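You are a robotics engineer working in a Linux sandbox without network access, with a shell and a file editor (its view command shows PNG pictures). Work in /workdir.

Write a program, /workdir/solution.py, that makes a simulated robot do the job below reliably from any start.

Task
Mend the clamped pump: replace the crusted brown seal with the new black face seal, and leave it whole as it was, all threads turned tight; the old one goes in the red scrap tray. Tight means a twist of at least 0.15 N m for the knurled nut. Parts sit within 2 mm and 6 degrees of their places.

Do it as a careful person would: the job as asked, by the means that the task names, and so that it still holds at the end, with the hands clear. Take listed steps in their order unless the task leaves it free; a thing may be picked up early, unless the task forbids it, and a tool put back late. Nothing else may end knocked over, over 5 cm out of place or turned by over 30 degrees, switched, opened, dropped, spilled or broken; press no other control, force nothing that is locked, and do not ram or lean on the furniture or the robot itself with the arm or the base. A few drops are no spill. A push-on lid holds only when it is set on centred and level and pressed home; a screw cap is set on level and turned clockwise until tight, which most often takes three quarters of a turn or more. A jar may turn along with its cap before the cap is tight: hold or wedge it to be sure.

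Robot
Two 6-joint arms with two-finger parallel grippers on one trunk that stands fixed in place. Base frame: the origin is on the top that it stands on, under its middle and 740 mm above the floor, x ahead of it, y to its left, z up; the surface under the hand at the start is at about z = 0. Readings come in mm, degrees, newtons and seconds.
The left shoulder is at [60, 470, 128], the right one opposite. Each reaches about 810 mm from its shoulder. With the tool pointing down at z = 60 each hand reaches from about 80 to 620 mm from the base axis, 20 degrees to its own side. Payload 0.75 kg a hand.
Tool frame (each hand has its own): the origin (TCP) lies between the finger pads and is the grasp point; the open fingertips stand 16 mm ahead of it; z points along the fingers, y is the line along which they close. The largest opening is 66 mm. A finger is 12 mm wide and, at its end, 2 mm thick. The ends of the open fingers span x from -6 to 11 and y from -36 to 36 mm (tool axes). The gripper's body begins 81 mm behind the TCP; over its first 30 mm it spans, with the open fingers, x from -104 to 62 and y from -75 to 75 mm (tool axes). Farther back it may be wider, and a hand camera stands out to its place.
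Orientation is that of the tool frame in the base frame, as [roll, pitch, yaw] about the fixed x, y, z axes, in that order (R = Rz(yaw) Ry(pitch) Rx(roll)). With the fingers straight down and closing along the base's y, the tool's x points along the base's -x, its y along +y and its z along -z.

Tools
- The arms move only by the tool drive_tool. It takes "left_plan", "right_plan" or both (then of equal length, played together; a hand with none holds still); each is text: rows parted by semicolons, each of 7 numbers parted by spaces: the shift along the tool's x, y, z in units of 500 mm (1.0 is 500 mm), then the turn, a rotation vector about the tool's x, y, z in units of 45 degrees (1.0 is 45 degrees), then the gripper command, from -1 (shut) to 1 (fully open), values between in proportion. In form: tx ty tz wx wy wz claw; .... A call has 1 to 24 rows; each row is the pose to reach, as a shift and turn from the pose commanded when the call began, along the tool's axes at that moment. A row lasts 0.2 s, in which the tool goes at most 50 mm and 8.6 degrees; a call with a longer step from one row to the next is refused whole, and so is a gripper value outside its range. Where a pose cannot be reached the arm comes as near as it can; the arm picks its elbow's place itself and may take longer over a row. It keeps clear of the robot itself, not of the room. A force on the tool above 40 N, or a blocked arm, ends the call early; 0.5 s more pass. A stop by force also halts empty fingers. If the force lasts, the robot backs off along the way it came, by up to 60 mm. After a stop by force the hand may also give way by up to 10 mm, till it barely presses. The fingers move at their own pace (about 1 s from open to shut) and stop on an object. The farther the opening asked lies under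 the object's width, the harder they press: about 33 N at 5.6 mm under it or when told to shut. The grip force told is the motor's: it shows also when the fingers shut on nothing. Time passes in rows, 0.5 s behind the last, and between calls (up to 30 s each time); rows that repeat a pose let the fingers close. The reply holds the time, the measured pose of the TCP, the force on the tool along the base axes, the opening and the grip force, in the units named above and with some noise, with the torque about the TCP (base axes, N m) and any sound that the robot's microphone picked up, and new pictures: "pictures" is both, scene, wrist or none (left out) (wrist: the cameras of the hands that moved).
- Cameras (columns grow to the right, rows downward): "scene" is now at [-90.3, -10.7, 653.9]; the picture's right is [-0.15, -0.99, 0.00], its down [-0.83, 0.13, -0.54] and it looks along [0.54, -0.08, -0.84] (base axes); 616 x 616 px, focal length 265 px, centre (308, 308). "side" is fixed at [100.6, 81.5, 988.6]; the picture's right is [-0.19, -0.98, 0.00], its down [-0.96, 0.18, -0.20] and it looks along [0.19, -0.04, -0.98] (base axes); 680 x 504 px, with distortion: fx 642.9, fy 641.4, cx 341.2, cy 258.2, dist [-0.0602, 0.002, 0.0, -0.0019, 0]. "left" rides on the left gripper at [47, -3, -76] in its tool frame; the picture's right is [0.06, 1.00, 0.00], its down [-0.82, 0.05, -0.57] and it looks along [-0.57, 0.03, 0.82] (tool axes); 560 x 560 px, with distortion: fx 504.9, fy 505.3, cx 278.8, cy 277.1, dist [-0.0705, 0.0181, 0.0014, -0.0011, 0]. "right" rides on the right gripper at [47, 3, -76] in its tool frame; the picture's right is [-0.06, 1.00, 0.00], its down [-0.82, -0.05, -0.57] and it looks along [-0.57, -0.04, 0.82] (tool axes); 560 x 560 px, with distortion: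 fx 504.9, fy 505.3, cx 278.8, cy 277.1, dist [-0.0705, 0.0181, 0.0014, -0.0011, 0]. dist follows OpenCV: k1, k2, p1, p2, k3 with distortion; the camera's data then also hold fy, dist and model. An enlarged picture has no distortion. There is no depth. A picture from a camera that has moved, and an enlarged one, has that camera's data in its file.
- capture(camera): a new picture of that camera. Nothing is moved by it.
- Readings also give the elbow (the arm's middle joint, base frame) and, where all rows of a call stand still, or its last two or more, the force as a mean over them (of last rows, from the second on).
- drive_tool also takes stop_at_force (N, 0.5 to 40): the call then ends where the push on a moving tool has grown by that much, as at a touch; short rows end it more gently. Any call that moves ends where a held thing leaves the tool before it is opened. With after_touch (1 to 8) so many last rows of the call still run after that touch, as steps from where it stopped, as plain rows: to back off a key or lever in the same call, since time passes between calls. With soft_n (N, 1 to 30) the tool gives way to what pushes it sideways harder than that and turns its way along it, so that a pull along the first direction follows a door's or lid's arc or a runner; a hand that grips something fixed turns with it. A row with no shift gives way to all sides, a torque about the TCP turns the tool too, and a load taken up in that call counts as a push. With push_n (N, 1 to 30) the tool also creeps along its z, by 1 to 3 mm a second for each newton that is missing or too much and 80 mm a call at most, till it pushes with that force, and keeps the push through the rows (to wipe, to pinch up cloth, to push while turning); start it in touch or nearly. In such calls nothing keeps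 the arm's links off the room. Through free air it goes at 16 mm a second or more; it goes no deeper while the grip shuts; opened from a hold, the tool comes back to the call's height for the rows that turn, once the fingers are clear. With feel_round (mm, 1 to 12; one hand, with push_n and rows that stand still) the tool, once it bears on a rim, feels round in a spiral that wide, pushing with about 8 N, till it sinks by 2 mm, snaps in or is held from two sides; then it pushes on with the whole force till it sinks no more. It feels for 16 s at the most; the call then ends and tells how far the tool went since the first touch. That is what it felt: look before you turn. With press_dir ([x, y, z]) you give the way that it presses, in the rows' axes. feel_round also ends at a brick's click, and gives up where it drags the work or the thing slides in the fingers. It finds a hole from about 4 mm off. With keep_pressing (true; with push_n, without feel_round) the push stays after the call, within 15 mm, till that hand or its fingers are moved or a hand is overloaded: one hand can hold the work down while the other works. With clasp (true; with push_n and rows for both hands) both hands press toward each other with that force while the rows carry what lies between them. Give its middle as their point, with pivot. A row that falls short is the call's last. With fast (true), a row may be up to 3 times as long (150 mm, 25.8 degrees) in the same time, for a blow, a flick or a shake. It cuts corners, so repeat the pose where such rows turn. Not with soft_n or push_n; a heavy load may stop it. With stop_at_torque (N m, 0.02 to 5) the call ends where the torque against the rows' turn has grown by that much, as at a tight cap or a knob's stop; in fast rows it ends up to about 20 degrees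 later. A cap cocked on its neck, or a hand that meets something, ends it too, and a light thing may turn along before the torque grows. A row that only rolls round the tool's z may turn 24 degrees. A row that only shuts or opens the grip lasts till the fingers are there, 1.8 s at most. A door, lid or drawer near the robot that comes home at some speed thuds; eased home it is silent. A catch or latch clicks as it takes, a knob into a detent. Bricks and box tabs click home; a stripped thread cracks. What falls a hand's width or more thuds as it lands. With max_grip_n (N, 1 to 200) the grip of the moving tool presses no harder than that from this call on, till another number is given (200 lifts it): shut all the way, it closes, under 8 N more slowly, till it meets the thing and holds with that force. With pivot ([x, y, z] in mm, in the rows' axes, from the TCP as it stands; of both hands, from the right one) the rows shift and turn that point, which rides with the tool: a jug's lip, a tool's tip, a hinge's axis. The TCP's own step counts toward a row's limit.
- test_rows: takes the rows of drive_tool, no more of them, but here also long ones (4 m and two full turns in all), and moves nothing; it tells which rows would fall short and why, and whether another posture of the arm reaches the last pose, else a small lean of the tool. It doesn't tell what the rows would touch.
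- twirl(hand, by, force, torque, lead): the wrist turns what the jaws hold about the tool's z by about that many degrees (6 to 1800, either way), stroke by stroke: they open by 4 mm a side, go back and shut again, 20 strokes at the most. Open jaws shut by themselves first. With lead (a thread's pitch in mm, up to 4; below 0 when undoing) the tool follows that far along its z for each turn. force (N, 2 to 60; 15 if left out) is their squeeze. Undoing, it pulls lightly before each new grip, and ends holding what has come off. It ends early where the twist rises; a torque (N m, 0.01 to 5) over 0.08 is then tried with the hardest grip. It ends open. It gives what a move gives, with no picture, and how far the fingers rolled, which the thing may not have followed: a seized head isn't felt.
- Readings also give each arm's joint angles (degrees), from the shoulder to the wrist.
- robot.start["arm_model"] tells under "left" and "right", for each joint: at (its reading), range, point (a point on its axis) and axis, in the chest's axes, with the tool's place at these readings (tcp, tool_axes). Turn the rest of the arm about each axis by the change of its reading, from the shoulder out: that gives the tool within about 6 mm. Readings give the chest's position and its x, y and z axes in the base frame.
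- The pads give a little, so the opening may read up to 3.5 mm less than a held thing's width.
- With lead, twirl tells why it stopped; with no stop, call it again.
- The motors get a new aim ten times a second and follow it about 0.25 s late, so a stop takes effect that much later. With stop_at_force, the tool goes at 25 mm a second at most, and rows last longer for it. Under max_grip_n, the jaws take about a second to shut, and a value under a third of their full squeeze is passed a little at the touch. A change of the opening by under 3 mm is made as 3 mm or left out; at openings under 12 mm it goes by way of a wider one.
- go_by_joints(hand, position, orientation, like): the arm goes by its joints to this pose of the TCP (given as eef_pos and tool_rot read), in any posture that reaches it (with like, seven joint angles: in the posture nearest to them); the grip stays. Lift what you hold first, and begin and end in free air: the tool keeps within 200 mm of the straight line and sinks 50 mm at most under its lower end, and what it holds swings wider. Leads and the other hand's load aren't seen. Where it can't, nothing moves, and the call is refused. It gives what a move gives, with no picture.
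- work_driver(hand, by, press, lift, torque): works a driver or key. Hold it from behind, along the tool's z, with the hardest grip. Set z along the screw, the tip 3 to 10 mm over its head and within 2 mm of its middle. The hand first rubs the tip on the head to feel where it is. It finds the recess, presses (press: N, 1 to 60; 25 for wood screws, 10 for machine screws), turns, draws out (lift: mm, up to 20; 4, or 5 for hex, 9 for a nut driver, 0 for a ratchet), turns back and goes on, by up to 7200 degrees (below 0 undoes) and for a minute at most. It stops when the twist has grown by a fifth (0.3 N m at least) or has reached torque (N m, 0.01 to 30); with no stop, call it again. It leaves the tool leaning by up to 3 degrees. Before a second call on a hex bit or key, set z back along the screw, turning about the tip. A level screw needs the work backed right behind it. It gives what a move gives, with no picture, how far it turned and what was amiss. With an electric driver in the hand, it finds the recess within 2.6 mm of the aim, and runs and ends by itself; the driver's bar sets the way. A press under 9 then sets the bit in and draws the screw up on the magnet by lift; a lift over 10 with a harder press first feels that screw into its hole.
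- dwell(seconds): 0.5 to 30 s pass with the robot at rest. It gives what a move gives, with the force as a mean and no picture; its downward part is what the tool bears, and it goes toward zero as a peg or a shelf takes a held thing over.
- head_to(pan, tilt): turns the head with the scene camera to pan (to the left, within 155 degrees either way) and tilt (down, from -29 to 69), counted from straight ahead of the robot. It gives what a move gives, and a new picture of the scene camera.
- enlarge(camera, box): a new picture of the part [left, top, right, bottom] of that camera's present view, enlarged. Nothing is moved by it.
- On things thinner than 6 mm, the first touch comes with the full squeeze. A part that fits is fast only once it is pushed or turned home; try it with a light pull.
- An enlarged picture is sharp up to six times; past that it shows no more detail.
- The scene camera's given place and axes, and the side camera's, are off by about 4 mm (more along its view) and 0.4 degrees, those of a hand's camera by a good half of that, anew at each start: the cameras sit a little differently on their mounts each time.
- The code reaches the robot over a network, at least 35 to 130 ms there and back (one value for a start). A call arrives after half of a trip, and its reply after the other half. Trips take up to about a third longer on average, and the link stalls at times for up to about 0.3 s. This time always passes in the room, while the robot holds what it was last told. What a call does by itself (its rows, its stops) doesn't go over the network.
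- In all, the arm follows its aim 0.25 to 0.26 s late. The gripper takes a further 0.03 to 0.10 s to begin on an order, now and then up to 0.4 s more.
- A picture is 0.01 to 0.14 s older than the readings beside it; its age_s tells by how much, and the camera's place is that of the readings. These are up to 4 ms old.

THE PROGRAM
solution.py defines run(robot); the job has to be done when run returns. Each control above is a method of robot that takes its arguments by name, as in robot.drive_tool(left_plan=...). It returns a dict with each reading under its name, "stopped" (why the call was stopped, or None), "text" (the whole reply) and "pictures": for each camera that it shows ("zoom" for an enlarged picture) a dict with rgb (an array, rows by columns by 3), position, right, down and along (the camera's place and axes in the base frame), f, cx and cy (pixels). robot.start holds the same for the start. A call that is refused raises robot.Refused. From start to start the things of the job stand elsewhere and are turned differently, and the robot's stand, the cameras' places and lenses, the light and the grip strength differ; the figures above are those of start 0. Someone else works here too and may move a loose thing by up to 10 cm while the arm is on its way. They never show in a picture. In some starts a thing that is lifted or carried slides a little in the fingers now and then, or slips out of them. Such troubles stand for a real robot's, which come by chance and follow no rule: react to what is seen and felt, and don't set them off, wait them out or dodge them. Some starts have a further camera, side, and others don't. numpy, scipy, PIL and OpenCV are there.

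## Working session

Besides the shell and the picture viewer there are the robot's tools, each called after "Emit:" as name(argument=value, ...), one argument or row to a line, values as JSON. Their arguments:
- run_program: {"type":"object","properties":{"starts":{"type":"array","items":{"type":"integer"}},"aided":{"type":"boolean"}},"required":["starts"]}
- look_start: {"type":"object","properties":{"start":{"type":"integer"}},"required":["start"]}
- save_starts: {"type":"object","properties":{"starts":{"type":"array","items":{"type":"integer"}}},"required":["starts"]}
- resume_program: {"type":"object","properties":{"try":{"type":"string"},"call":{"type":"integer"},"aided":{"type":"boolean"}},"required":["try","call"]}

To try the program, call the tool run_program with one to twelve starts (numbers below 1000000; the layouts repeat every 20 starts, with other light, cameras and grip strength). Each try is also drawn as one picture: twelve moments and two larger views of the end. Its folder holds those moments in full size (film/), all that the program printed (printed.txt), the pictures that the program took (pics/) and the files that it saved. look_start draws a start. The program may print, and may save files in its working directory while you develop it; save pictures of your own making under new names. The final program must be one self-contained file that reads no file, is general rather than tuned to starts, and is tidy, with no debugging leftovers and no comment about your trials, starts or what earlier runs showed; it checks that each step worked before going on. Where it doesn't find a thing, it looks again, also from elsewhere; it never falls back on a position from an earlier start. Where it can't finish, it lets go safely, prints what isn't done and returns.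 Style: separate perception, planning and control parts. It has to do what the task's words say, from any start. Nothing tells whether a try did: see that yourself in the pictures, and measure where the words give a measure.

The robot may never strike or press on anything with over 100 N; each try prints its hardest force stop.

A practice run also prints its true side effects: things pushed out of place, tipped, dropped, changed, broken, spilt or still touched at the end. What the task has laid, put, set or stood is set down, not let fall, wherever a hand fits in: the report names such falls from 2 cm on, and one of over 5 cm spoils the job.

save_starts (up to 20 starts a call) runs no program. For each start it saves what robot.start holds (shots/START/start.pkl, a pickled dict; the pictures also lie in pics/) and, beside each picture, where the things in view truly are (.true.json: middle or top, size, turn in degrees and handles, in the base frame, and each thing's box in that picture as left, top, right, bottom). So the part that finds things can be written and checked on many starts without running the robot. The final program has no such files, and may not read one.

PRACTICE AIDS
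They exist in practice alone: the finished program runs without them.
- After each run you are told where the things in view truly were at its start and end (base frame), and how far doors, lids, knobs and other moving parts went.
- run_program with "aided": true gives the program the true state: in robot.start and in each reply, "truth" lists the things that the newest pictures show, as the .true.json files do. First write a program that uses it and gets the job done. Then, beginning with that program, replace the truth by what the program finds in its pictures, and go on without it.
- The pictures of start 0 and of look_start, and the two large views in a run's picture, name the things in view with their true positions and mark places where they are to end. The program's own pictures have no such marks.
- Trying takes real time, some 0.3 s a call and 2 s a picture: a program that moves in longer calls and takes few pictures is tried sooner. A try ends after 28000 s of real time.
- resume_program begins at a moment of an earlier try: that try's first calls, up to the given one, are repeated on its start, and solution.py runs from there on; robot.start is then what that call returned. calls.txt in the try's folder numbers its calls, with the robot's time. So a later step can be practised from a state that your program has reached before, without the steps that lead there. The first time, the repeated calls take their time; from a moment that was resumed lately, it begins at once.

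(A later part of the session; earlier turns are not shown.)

```bash
cd /workdir; ls; wc -l src/*.py; cat src/a_geometry.py src/b_shapes.py src/c_parts.py
```

```text
__pycache__
an1.py
an2.py
an3.py
an4.py
ba0.py
ba1.pkl
ba1.py
ba2.pkl
ba2.py
ba3.pkl
ba3.py
ba4.py
ba4f.pkl
ba5.py
ba6.py
ba7.py
dev.py
devlog.py
e0.py
e1.py
e2.py
e3.py
e3m.py
exp.sh
kin0.py
lg.py
lib0.py
mont.py
pics
poses0.pkl
runs
shots
solution.py
src
start0
v
   80 src/a_geometry.py
  106 src/b_shapes.py
  100 src/c_parts.py
  154 src/d_fitting.py
  229 src/f_arm.py
  669 total
import math
from dataclasses import dataclass, field

import cv2
import numpy as np
from scipy.spatial import ConvexHull
from scipy.spatial.transform import Rotation

# ======================================================================
# Geometry (millimetres and degrees; a pose is a 4 x 4 matrix)
# ======================================================================

X, Y, Z = np.eye(3)
DOWN = np.diag([-1.0, 1.0, -1.0])  # tool axes with the fingers straight down


def unit(v):
    v = np.asarray(v, float)
    return v / np.maximum(np.linalg.norm(v, axis=-1, keepdims=True), 1e-12)


def turn(vector):
    """Rotation matrix of a rotation vector."""
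    return Rotation.from_rotvec(np.radians(vector)).as_matrix()


def turn_vector(matrix):
    return np.degrees(Rotation.from_matrix(matrix[:3, :3]).as_rotvec())


def pose(position=(0, 0, 0), axes=np.eye(3)):
    out = np.eye(4)
    out[:3, :3], out[:3, 3] = axes, position
    return out


def upright(x, y, z=0.0, yaw=0.0):
    return pose((x, y, z), turn(yaw * Z))


def inverse(frame):
    return pose(-frame[:3, :3].T @ frame[:3, 3], frame[:3, :3].T)


def apply(frame, points):
    return np.asarray(points, float) @ frame[:3, :3].T + frame[:3, 3]


def shifted(frame, shift):
    return pose(frame[:3, 3] + shift, frame[:3, :3])


def difference(goal, frame):
    """Shift and turn, along the outer axes, that take frame to goal."""
    return np.r_[goal[:3, 3] - frame[:3, 3], turn_vector(goal[:3, :3] @ frame[:3, :3].T)]


def nudged(frame, step):
    """The frame after a shift and a turn about its origin, both along the outer axes."""
    return pose(frame[:3, 3] + step[:3], turn(step[3:]) @ frame[:3, :3])


def yaw_of(frame):
    return math.degrees(math.atan2(frame[1, 0], frame[0, 0]))


def tilt_of(frame):
    return math.degrees(math.acos(np.clip(frame[2, 2], -1, 1)))


def wrap(angle, period=360.0):
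    return (angle + period / 2) % period - period / 2


def across(axis):
    """Two unit vectors square to the axis and to each other."""
    first = unit(np.cross(axis, X if abs(axis[0]) < 0.9 else Y))
    return first, np.cross(axis, first)


from a_geometry import *
# ======================================================================
# Perception: shapes
# ======================================================================

class Shape:
    """A rigid thing: the edges that show in a picture, and convex solids that hide edges."""

    def __init__(self, spacing=1.5):
        self.spacing = spacing
        self.points, self.tangents = np.zeros((0, 3)), np.zeros((0, 3))
        self.cones, self.cylinders, self.hulls = [], [], []

    def _add(self, points, tangents):
        self.points = np.vstack([self.points, points])
        self.tangents = np.vstack([self.tangents, np.broadcast_to(tangents, points.shape)])

    def _stations(self, length):
        count = max(2, round(length / self.spacing))
        return (np.arange(count)[:, None] + 0.5) / count

    def line(self, *corners):
        for a, b in zip(corners, corners[1:]):
            a, b = np.array(a, float), np.array(b, float)
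            self._add(a + self._stations(np.linalg.norm(b - a)) * (b - a), unit(b - a))

    def circle(self, centre, radius, axis=Z, arc=(0, 360)):
        """A circle, or an arc of it; about z, its angles count from y."""
        u, v = across(axis)
        first, sweep = math.radians(arc[0]), math.radians(arc[1] - arc[0])
        angle = first + sweep * self._stations(sweep * max(radius, 2 * self.spacing))
        self._add(centre + radius * (np.cos(angle) * u + np.sin(angle) * v), np.cos(angle) * v - np.sin(angle) * u)

    def cylinder(self, foot, radius, span, axis=Z, rims=(True, True), outline=True):
        foot = np.array(foot, float) + span[0] * axis
        length = span[1] - span[0]
        self.cylinders.append((foot, axis, radius, length))
        if outline:
            self.cones.append((foot, axis, radius, length))
        for shown, height in zip(rims, (0, length)):
            if shown:
                self.circle(foot + height * axis, radius, axis)

    def hull(self, corners):
        self.hulls.append(np.unique(ConvexHull(corners).equations.round(6), axis=0))

    def prism(self, outline, span, rims=(True, True), inset=0.0):
        """An upright prism on a convex outline."""
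        levels = [[(x, y, z) for x, y in outline] for z in span]
        self.hull(levels[0] + levels[1])
        for shown, level in zip(rims, levels):
            if shown:
                self.line(*level, level[0])

    def box(self, xs, ys, zs, rims=(False, False)):
        self.prism([(xs[0], ys[0]), (xs[1], ys[0]), (xs[1], ys[1]), (xs[0], ys[1])], zs, rims)

    def edges(self, eye):
        """Points and tangents of all edges, outlines of round parts as seen from the eye."""
        points, tangents = [self.points], [self.tangents]
        for foot, axis, radius, length in self.cones:
            away = eye - foot - ((eye - foot) @ axis) * axis
            share = radius / max(np.linalg.norm(away), 1e-6)
            if share < 0.9:
                near, beside = unit(away), np.cross(axis, unit(away))
                for sign in (1, -1):
                    rim = foot + radius * (share * near + sign * math.sqrt(1 - share ** 2) * beside)
                    points.append(rim + self._stations(length) * length * axis)
                    tangents.append(np.broadcast_to(axis, points[-1].shape))
        return np.vstack(points), np.vstack(tangents)

    def hides(self, eye, points, grow=-0.15):
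        """Which of the points lie behind a solid, itself grown by a margin, as seen from the eye."""
        rays = points - eye
        hidden = np.zeros(len(points), bool)

        def slab(room, closing):
            closing = np.where(abs(closing) < 1e-9, 1e-9, closing)
            meet = room / closing
            return np.where(closing < 0, meet, 0).max(1), np.where(closing > 0, meet, 1).min(1)

        for planes in self.hulls:
            enter, leave = slab(grow - planes[:, :3] @ eye - planes[:, 3], rays @ planes[:, :3].T)
            hidden |= np.maximum(enter, 0) < np.minimum(leave, 1)
        for foot, axis, radius, length in self.cylinders:
            height, climb = (eye - foot) @ axis, rays @ axis
            enter, leave = slab(np.array([length + grow - height, height + grow]), np.c_[climb, -climb])
            start, flat = eye - foot - height * axis, rays - climb[:, None] * axis
            a, b = np.maximum((flat ** 2).sum(1), 1e-9), flat @ start
            square = b * b - a * (start @ start - (radius + grow) ** 2)
            root = np.sqrt(np.maximum(square, 0))
            enter, leave = np.maximum(enter, (-b - root) / a), np.minimum(leave, (-b + root) / a)
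            hidden |= (square > 0) & (np.maximum(enter, 0) < np.minimum(leave, 1))
        return hidden

    def joined(self, other, frame=np.eye(4)):
        """This shape with another one fixed to it."""
        out, axes = Shape(self.spacing), frame[:3, :3]
        out._add(self.points, self.tangents)
        out._add(apply(frame, other.points), other.tangents @ axes.T)
        out.cones = self.cones + [(apply(frame, f), axes @ a, r, h) for f, a, r, h in other.cones]
        out.cylinders = self.cylinders + [(apply(frame, f), axes @ a, r, h) for f, a, r, h in other.cylinders]
        out.hulls = self.hulls + [planes @ inverse(frame) for planes in other.hulls]
        return out


from b_shapes import *
# ======================================================================
# Perception: the things of the job, each upright with its origin under its middle
# ======================================================================

STUD_SPAN = 46.0    # from the shaft to either stud
FLANGE_TOP = 74.0
FINGER_TIP = 16.2   # ahead of the TCP


def pump_shape():
    shape = Shape(2.0)
    shape.box((-49.9, 54.5), (-74.8, 74.8), (0, 5.3), rims=(True, True))
    for x in (-39, 44):
        for y in (-64, 64):
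            shape.circle((x, y, 7.3), 3.9)
    quarter = [(29, 14.1), (8.1, 54.9)]
    half = quarter + [(-x, y) for x, y in reversed(quarter)]
    shape.prism(half + [(x, -y) for x, y in reversed(half)], (66.2, 73.5))
    shape.box((-27, 30), (-33, 33), (20, 54))
    shape.box((-15, 15), (-42, 42), (5, 55))
    shape.box((28, 51), (-20, 20), (20, 58))
    for side in (-1, 1):
        shape.box((28, 55.7), sorted((side * 20, side * 21.9)), (18, 62.3), rims=(False, True))
        shape.cylinder((0, side * STUD_SPAN, 0), 2.4, (FLANGE_TOP, 119), rims=(False, False))
    return shape


def bore_shape():
    """What the housing covers: the gasket and the shaft."""
    shape = Shape(1.5)
    shape.circle((0, 0, 76.2), 23.45)
    shape.circle((0, 0, 75.0), 20.7)
    shape.cylinder((0, 0, 0), 4, (FLANGE_TOP, 86.3), rims=(False, True))
    shape.cylinder((0, 0, 0), 3, (87, 99))
    shape.circle((0, 0, 100), 2.1)
    return shape


def seal_shape():
    shape = Shape(1.0)
    shape.cylinder((0, 0, 0), 11, (0.7, 6.8), outline=False)
    shape.cylinder((0, 0, 0), 8.28, (9.1, 11.6), outline=False)
    shape.circle((0, 0, 11.6), 4.2)
    return shape


def impeller_shape():
    shape = Shape(1.0)
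    shape.cylinder((0, 0, 0), 19.1, (0, 1.8), rims=(False, True), outline=False)
    shape.cylinder((0, 0, 0), 6, (1.8, 20), rims=(False, True), outline=False)
    for angle in range(30, 360, 60):
        vane = upright(0, 0, 0, angle)
        shape.hull(apply(vane, [(x, y, z) for x in (6, 18.5) for y in (-1.05, 1.05) for z in (1.8, 11.7)]))
        for y in (-1.05, 1.05):
            shape.line(*apply(vane, [(7, y, 11.7), (18.5, y, 11.7)]))
    return shape


def housing_shape():
    shape = Shape(2.0)
    shape.cylinder((0, 0, 0), 27.95, (0, 37.4))
    shape.circle((0, 0, 39.1), 27)
    shape.cylinder((0, 0, 0), 14.05, (37.4, 58), rims=(False, False))
    shape.cylinder((0, 0, 0), 15, (58, 58.9), rims=(False, True), outline=False)
    shape.cylinder((0, 0, 0), 13.2, (58.9, 62), rims=(False, True), outline=False)
    shape.circle((0, 0, 62), 10.9)
    shape.cylinder((0, 0, 18.9), 9.5, (27, 50), axis=-X, rims=(False, False))
    shape.cylinder((0, 0, 18.9), 10.25, (50.5, 54), axis=-X, rims=(True, False), outline=False)
    for side in (-1, 1):
        shape.box((-7.8, 7.8), sorted((side * 27, side * STUD_SPAN)), (30.5, 38))
        shape.cylinder((0, side * STUD_SPAN, 0), 9, (30.5, 38), rims=(False, False), outline=False)
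        shape.circle((0, side * STUD_SPAN, 38.2), 2.9)
        for z in (30.5, 38):
            shape.circle((0, side * STUD_SPAN, z), 9, arc=(-25 - 90 * side, 205 - 90 * side))
            for x in (-7.8, 7.8):
                shape.line((x, side * 28, z), (x, side * 41, z))
    return shape


def nut_shape():
    shape = Shape(1.0)
    shape.cylinder((0, 0, 0), 10.82, (3.8, 12))
    shape.circle((0, 0, 12), 2.83)
    return shape


def finger_shape(opening):
    """Both fingers in the tool's frame."""
    shape = Shape(1.0)
    for side in (-1, 1):
        def at(x, y, z):
            return x, side * (opening / 2 + y), z
        shape.line(at(8.1, 0, FINGER_TIP), at(-1.7, -0.1, FINGER_TIP), at(-22.5, 5.7, -40))
        shape.line(at(8.1, 1.9, FINGER_TIP), at(15.4, 17.6, -20))
        shape.hull([at(x, y, FINGER_TIP) for x in (-1.7, 8.1) for y in (0, 1.9)]
                   + [at(x, y, -60) for x in (-29.9, 23.5) for y in (7.8, 35)])
    return shape
```

```bash
cd /workdir; cat src/d_fitting.py src/f_arm.py
```

```text
from b_shapes import *
# ======================================================================
# Perception: pictures, and fitting shapes to their edges
# ======================================================================

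class View:
    """A picture with its lens, and the pose that is reported for its camera."""

    def __init__(self, picture):
        self.rgb = np.asarray(picture["rgb"])
        axes = np.column_stack([picture["right"], picture["down"], picture["along"]])
        self.reported = pose(picture["position"], Rotation.from_matrix(axes).as_matrix())
        self.focal = np.array([picture["f"], picture.get("fy", picture["f"])], float)
        self.centre = np.array([picture["cx"], picture["cy"]], float) - 0.5
        self.distortion = np.array(picture.get("dist", np.zeros(5)), float)
        self.size = np.array(self.rgb.shape[1::-1])
        self.tone = cv2.GaussianBlur(np.sqrt(self.rgb.astype(np.float32) * 255), (0, 0), 0.8)
        self._ridges = {}

    def project(self, points):
        """Pixels of points given in the camera's frame."""
        x, y = np.clip(points[..., :2] / np.maximum(points[..., 2:], 1e-3), -2, 2).T
        k1, k2, p1, p2, k3 = self.distortion
        r2 = x * x + y * y
        radial = 1 + r2 * (k1 + r2 * (k2 + r2 * k3))
        bent = [x * radial + 2 * p1 * x * y + p2 * (r2 + 2 * x * x),
                y * radial + p1 * (r2 + 2 * y * y) + 2 * p2 * x * y]
        return np.array(bent).T * self.focal + self.centre

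    def rays(self, pixels):
        """Directions, in the camera's frame, in which pixels look."""
        lens = np.array([[self.focal[0], 0, self.centre[0]], [0, self.focal[1], self.centre[1]], [0, 0, 1]])
        flat = cv2.undistortPoints(np.asarray(pixels, float).reshape(-1, 1, 2), lens, self.distortion)[:, 0]
        return unit(np.c_[flat, np.ones(len(flat))])

    def shows(self, pixels, border=3):
        return ((pixels > border) & (pixels < self.size - 1 - border)).all(-1)

    def sample(self, image, pixels):
        pixels = pixels.astype(np.float32)
        return cv2.remap(image, pixels[..., 0], pixels[..., 1], cv2.INTER_LINEAR, borderMode=cv2.BORDER_REPLICATE)

    def crossings(self, pixels, normals, reach):
        """Colour edges on short lines across the expected ones: their offsets and strengths (0 to 1)."""
        steps = np.arange(-reach - 2, reach + 3.0)
        lines = pixels[:, None] + steps[:, None] * normals[:, None]
        along = normals[:, None, ::-1] * (1, -1)
        profile = sum(self.sample(self.tone, lines + k * along) for k in (-2, -1, 0, 1, 2)) / 5
        slope = np.linalg.norm(profile[:, 2:] - profile[:, :-2], axis=2) / 2
        before, here, after = slope[:, :-2], slope[:, 1:-1], slope[:, 2:]
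        floor = 1.0 + np.percentile(slope, 30)
        strength = np.where((here > before) & (here >= after), np.clip(here / floor - 1, 0, None), 0)
        offset = steps[2:-2] + np.clip(0.5 * (before - after) / np.minimum(before - 2 * here + after, -1e-6), -0.5, 0.5)
        best = np.argsort(-strength, axis=1)[:, :5]
        strength = np.take_along_axis(strength, best, 1)
        return np.take_along_axis(offset, best, 1), strength / (strength + 1.5)

    def ridges(self, shrink):
        """Edge strength in eight directions, on a shrunk picture."""
        if shrink not in self._ridges:
            small = cv2.resize(self.tone, None, fx=1 / shrink, fy=1 / shrink, interpolation=cv2.INTER_AREA)
            gx, gy = (cv2.Sobel(small, cv2.CV_32F, dx, 1 - dx) / 8 for dx in (1, 0))
            whole = np.sqrt((gx ** 2 + gy ** 2).sum(2)) + 1e-6
            maps = []
            for angle in np.arange(8) * np.pi / 8:
                part = np.linalg.norm(gx * math.cos(angle) + gy * math.sin(angle), axis=2)
                ridge = cv2.GaussianBlur((part / whole) ** 6 * whole ** 2 / (whole ** 2 + 25), (0, 0), 0.8)
                maps.append(ridge - 0.7 * cv2.GaussianBlur(ridge, (0, 0), 5))
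            self._ridges[shrink] = np.array(maps)
        return self._ridges[shrink]


@dataclass
class Fit:
    frame: np.ndarray      # the shape's pose in the camera's frame
    share: float = 0.0     # the share of its visible edge points that lie on an edge of the picture
    count: int = 0         # how many do
    information: np.ndarray = field(default_factory=lambda: np.zeros((6, 6)))  # along the shape's axes


def visible_edges(view, shape, frame, screens):
    """The shape's edge points in view: in its own frame, as pixels, and their normals in the picture."""
    eye = inverse(frame)[:3, 3]
    points, tangents = shape.edges(eye)
    seen = apply(frame, points)
    pixels = view.project(seen)
    run = view.project(seen + 0.1 * tangents @ frame[:3, :3].T) - pixels
    keep = view.shows(pixels) & (seen[:, 2] > 10)
    keep &= np.linalg.norm(run, axis=1) > 0.025 * view.focal[0] / np.maximum(seen[:, 2], 10)
    keep[keep] = ~shape.hides(eye, points[keep])
    for screen, place, margin in screens:
        back = inverse(place)
        keep[keep] = ~screen.hides(back[:3, 3], apply(back, seen[keep]), margin)
    return points[keep], pixels[keep], unit(run[keep])[:, ::-1] * (1, -1)


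def edge_jacobian(view, frame, points, normals):
    """How each edge point moves across its edge with a shift and turn along the shape's own axes."""
    seen = apply(frame, points)
    gain = normals * view.focal / seen[:, 2:]
    pull = np.c_[gain, -(gain * seen[:, :2]).sum(1) / seen[:, 2]] @ frame[:3, :3]
    return np.c_[pull, np.radians(np.cross(points, pull))]


def refine(view, shape, frame, slack, screens=(), reaches=(8, 4, 3), prior=None):
    """Pull a shape onto the nearby edges. slack: how far off the prior may be, along its six axes."""
    prior = frame if prior is None else prior
    stiffness = np.diag(1 / np.asarray(slack, float) ** 2)
    fit = Fit(frame)
    for reach in reaches:
        points, pixels, normals = visible_edges(view, shape, frame, screens)
        if len(points) < 8:
            return Fit(frame)
        offsets, strengths = view.crossings(pixels, normals, reach)
        for width in np.geomspace(reach * 0.6, max(reach * 0.25, 0.7), 5):
            moved = ((view.project(apply(frame, points)) - pixels) * normals).sum(1)
            gaps = offsets - moved[:, None]
            votes = strengths * np.exp(-0.5 * (gaps / width) ** 2)
            votes /= votes.sum(1, keepdims=True) + 0.25
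            weight = 0.25 / width ** 2
            jacobian = edge_jacobian(view, frame, points, normals)
            information = weight * jacobian.T @ (votes.sum(1)[:, None] * jacobian) + stiffness
            drift = difference(inverse(frame) @ prior, np.eye(4))
            step = np.linalg.solve(information, weight * jacobian.T @ (votes * gaps).sum(1) + stiffness @ drift)
            frame = frame @ nudged(np.eye(4), step)
        hits = ((abs(gaps) < 1.3) & (strengths > 0.2)).any(1)
        fit = Fit(frame, hits.mean(), int(hits.sum()), information - stiffness)
    return fit


def search(view, shape, guesses, radius, screens=(), shrink=3, keep=3):
    """Slide each guess over the picture by up to radius pixels; the poses that match best."""
    span = math.ceil(radius / shrink)
    maps = np.pad(view.ridges(shrink), ((0, 0), (span, span + 1), (span, span + 1)))
    found = []
    for guess in guesses:
        points, pixels, normals = visible_edges(view, shape, guess, screens)
        if len(points) < 8:
            continue
        pick = slice(None, None, math.ceil(len(points) / 400))
        cells = np.rint((pixels[pick] + 0.5) / shrink - 0.5).astype(int)
        ways = np.rint(np.arctan2(normals[pick, 1], normals[pick, 0]) / (np.pi / 8)).astype(int) % 8
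        score = sum(maps[w, v:v + 2 * span + 1, u:u + 2 * span + 1] for w, (u, v) in zip(ways, cells)) / len(cells)
        middle = pixels.mean(0)
        for _ in range(2):
            row, column = np.unravel_index(score.argmax(), score.shape)
            old, new = view.rays([middle, middle + shrink * (np.array([column, row]) - span)])
            swing = pose(axes=turn(np.degrees(np.cross(old, new))))
            found.append((score[row, column], guess, swing @ guess, apply(guess, points).mean(0), swing))
            score[max(row - 2, 0):row + 3, max(column - 2, 0):column + 3] = -1
    found.sort(key=lambda entry: -entry[0])
    return [shifted(guess, apply(swing, centre) - centre) for _, guess, _, centre, swing in found[:keep]]


from d_fitting import *
from c_parts import *
# ======================================================================
# Control: the arms
# ======================================================================

class Trouble(Exception):
    """A step did not work."""


class Chain:
    """An arm's kinematics, from the model that the robot gives."""

    def __init__(self, start, side):
        model, chest = start["arm_model"][side], np.array(start["chest position"])
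        self.used = [i for i, (low, high) in enumerate(model["range"]) if high > low]
        self.rest = np.array(model["at"])[self.used]
        self.limits = np.array(model["range"])[self.used]
        self.points = np.array(model["point"])[self.used] + chest
        self.axes = unit(np.array(model["axis"])[self.used])
        self.tool = pose(model["tcp"] + chest, Rotation.from_matrix(np.array(model["tool_axes"]).T).as_matrix())

    def forward(self, joints):
        """The tool's pose, and how it shifts and turns with each joint."""
        frame, points, axes = np.eye(4), [], []
        for point, axis, swing in zip(self.points, self.axes, turn(self.axes * (joints - self.rest)[:, None])):
            points.append(apply(frame, point))
            axes.append(frame[:3, :3] @ axis)
            frame = frame @ pose(point - swing @ point, swing)
        frame = frame @ self.tool
        return frame, np.vstack([np.radians(np.cross(axes, frame[:3, 3] - points)).T, np.transpose(axes)])

    def solve(self, goal, seed):
        """The joint angles near the seed that give this pose, or None if it is out of reach."""
        joints = np.array(seed, float)
        for _ in range(30):
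            frame, jacobian = self.forward(joints)
            error = difference(goal, frame)
            if abs(error).max() < 0.005:
                return joints
            step = np.linalg.solve(jacobian.T @ jacobian + 1e-3 * np.eye(6), jacobian.T @ error)
            joints += step * min(1, 20 / abs(step).max())
            joints[2] = max(joints[2], STRAIGHT_ELBOW + 3)
        return None


STRAIGHT_ELBOW = 11.2
FULL_OPENING = 66.0


class Link:
    """The robot's controls, with its latest readings."""

    def __init__(self, robot):
        self.robot, self.readings = robot, robot.start

    def call(self, control, **arguments):
        try:
            reply = getattr(self.robot, control)(**arguments)
        except self.robot.Refused as refusal:
            raise Trouble(f"{control} was refused: {refusal}") from refusal
        if "left_eef_pos" in reply:
            self.readings = reply
        return reply

    def picture(self, camera, box=None):
        if box is None:
            return View(self.call("capture", camera=camera)["pictures"][camera])
        return View(self.call("enlarge", camera=camera, box=[int(edge) for edge in box])["pictures"]["zoom"])


class Arm:
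    """One arm. Poses are true poses: the readings, corrected by what its camera has seen."""

    def __init__(self, link, side):
        self.link, self.side = link, side
        self.chain = Chain(link.robot.start, side)
        self.aim = self.read_pose()
        self.opening = FULL_OPENING
        self.camera = inverse(self.aim) @ View(link.robot.start["pictures"][side]).reported
        self.errors = np.zeros(9)  # of the six joints' readings, and of the shoulder's place
        self.doubt = np.diag(np.array([1.0, 1.0, 1.5, 2.0, 3.0, 5.0, 3.0, 3.0, 2.0]) ** 2)
        self.joints_at_fix = self.joints()
        self.trim = np.zeros((2, 6))

    # ---- where it is

    def reading(self, name):
        return self.link.readings[f"{self.side}_{name}"]

    def read_pose(self):
        return pose(self.reading("eef_pos"), Rotation.from_euler("xyz", self.reading("tool_rot"), True).as_matrix())

    def joints(self):
        coarse = np.array(self.reading("joint angles"))[self.chain.used]
        frame, jacobian = self.chain.forward(coarse)
        weights = np.r_[[10] * 3, [15] * 3, [8] * 6]
        error = np.r_[difference(self.read_pose(), frame), np.zeros(6)]
        return coarse + np.linalg.lstsq(np.vstack([jacobian, np.eye(6)]) * weights[:, None], error * weights)[0]

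    def pose_at(self, joints):
        return shifted(self.chain.forward(joints + self.errors[:6])[0], self.errors[6:])

    def pose(self):
        return self.pose_at(self.joints())

    def eye(self):
        return self.pose() @ self.camera

    def width(self):
        return self.reading("gripper_width")

    def solve(self, goal, seed):
        joints = self.chain.solve(shifted(goal, -self.errors[6:]), seed + self.errors[:6])
        return None if joints is None else joints - self.errors[:6]

    def postures(self, goal):
        """The joint angles that give this pose, with the hand rolled either way, the nearest first."""
        now, base = self.joints(), self.chain.points[0]
        towards = math.degrees(math.atan2(goal[1, 3] - base[1], goal[0, 3] - base[0]))
        seed = np.array([towards * self.chain.axes[0, 2], 15, 75, 0, 90, 0.0])
        spin = turn_vector(self.chain.forward(seed)[0][:3, :3].T @ goal[:3, :3])[2]
        seed[5] = spin * np.sign(self.chain.axes[5] @ self.chain.tool[:3, 2])
        joints = self.solve(goal, seed)
        if joints is None:
            return []
        options = [joints + 360 * laps * np.eye(6)[5] for laps in (-1, 0, 1)]
        low, high = (self.chain.limits + (4, -4)).T
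        return sorted((q for q in options if (q > low).all() and (q < high).all()), key=lambda q: abs(q[5] - now[5]))

    def correct(self, seen, information, place):
        """Learn from a fixed thing at this place that the camera saw at that pose."""
        joints = self.joints()
        travel = min(abs(joints - self.joints_at_fix).max(), 60)
        self.doubt += np.diag(np.r_[[0.01] * 3, [0.03] * 3, [0.15] * 3] ** 2 * (1 + travel / 2))
        self.joints_at_fix = joints
        noise = np.linalg.inv(information + 1e-4 * np.eye(6)) + np.diag([0.05] * 3 + [0.03] * 3) ** 2
        before = self.errors.copy()
        for _ in range(3):
            def miss(errors):
                eye = shifted(self.chain.forward(joints + errors[:6])[0], errors[6:]) @ self.camera
                return difference(inverse(place) @ eye @ seen, np.eye(4))
            now = miss(self.errors)
            slope = np.column_stack([(miss(self.errors + 0.01 * way) - now) / 0.01 for way in np.eye(9)])
            gain = self.doubt @ slope.T @ np.linalg.inv(slope @ self.doubt @ slope.T + noise)
            self.errors = before - gain @ (now + slope @ (before - self.errors))
        self.doubt = (np.eye(9) - gain @ slope) @ self.doubt

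    # ---- moving it

    def leads(self, joints):
        """How far each joint's aim has to lie ahead of it, against friction and sag: going down, going up."""
        reach = np.linalg.norm((self.chain.forward(joints)[0][:3, 3] - self.chain.points[0])[:2])
        return self.trim + [[-0.12, -0.0055 * reach, -0.76, -0.16, -0.3, -0.15],
                            [0.12, 0.55 - 0.0017 * reach, 0.12, 0.16, 0.22, 0.15]]

    def drive(self, aims, **options):
        """Send these poses as rows, in as many calls as it takes."""
        claw = float(np.clip(2 * self.opening / FULL_OPENING - 1, -1, 1))
        reply = None
        for first in range(0, len(aims), 24):
            steps = [inverse(self.aim) @ aim for aim in aims[first:first + 24]]
            rows = [[*(step[:3, 3] / 500), *(turn_vector(step) / 45), claw] for step in steps]
            plan = "; ".join(" ".join(f"{value:.6f}" for value in row) for row in rows)
            reply = self.link.call("drive_tool", **{f"{self.side}_plan": plan}, **options)
            self.aim = aims[first + len(steps) - 1]
            if reply["stopped"]:
                break
        return reply

    def line(self, start, end, step):
        """Joint angles along the straight line between two postures."""
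        first, last = self.pose_at(start)[:3, 3], self.pose_at(end)[:3, 3]
        swing = abs(end - start)
        count = max(1, math.ceil(max(np.linalg.norm(last - first) / step, (swing[:5].max() + swing[5]) / 6)))
        path = []
        for share in np.arange(1, count + 1) / count:
            seed = start + share * (end - start)
            joints = self.solve(pose(first + share * (last - first), self.pose_at(seed)[:3, :3]), seed)
            if joints is None:
                raise Trouble(f"the {self.side} arm can't reach along its way")
            path.append(joints)
        return path

    def move(self, goal, step=22.0, learn=True, **options):
        """Go straight to a pose, or to a posture, with each joint's aim ahead of it by its friction."""
        start = self.joints()
        end = goal if goal.ndim == 1 else self.solve(goal, start)
        if end is None:
            raise Trouble(f"the {self.side} arm can't reach {goal[:3, 3].round()}")
        path = self.line(start, end, step)
        ways, aims = np.zeros(6), []
        for before, joints in zip([start] + path, path):
            ways = np.where(abs(joints - before) > 0.03 / len(path), np.sign(joints - before), ways)
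            low, high = self.leads(joints)
            aims.append(self.chain.forward(joints + (low + high) / 2 + ways * (high - low) / 2)[0])
        rest = self.chain.forward(end + (low + high) / 2)[0]
        reply = self.drive(aims + [aims[-1]] * 2 + [rest], **options)
        if learn and not reply["stopped"]:
            miss = np.clip(end - self.joints(), -0.6, 0.6)
            self.trim += miss * (0.15 * abs(ways) + 0.3 * np.array([ways < 0, ways > 0]))
        return reply

    def settle(self, goal, within=0.5, height=1.0, angle=0.5, tries=6, point=(0, 0, FINGER_TIP)):
        """Repeat a move until this point of the tool lies where it should."""
        for _ in range(tries):
            now = self.pose()
            miss = apply(goal, point) - apply(now, point)
            if np.linalg.norm(miss[:2]) < within and abs(miss[2]) < height and \
                    np.linalg.norm(difference(goal, now)[3:]) < angle:
                return True
            self.move(goal)
        return False

    def anchor(self):
        """In free air: give the arm an absolute aim where it stands, after a call that left its aim unknown."""
        joints = self.joints()
        self.trim[:] = 0
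        self.aim = self.chain.forward(joints + self.leads(joints).mean(0))[0]
        self.link.call("go_by_joints", hand=self.side, position=self.aim[:3, 3].tolist(),
                       orientation=Rotation.from_matrix(self.aim[:3, :3]).as_euler("xyz", True).tolist(),
                       like=self.reading("joint angles"))

    def grip(self, opening, **options):
        self.opening = opening
        self.drive([self.aim] * 2, **options)
        return self.width()
```

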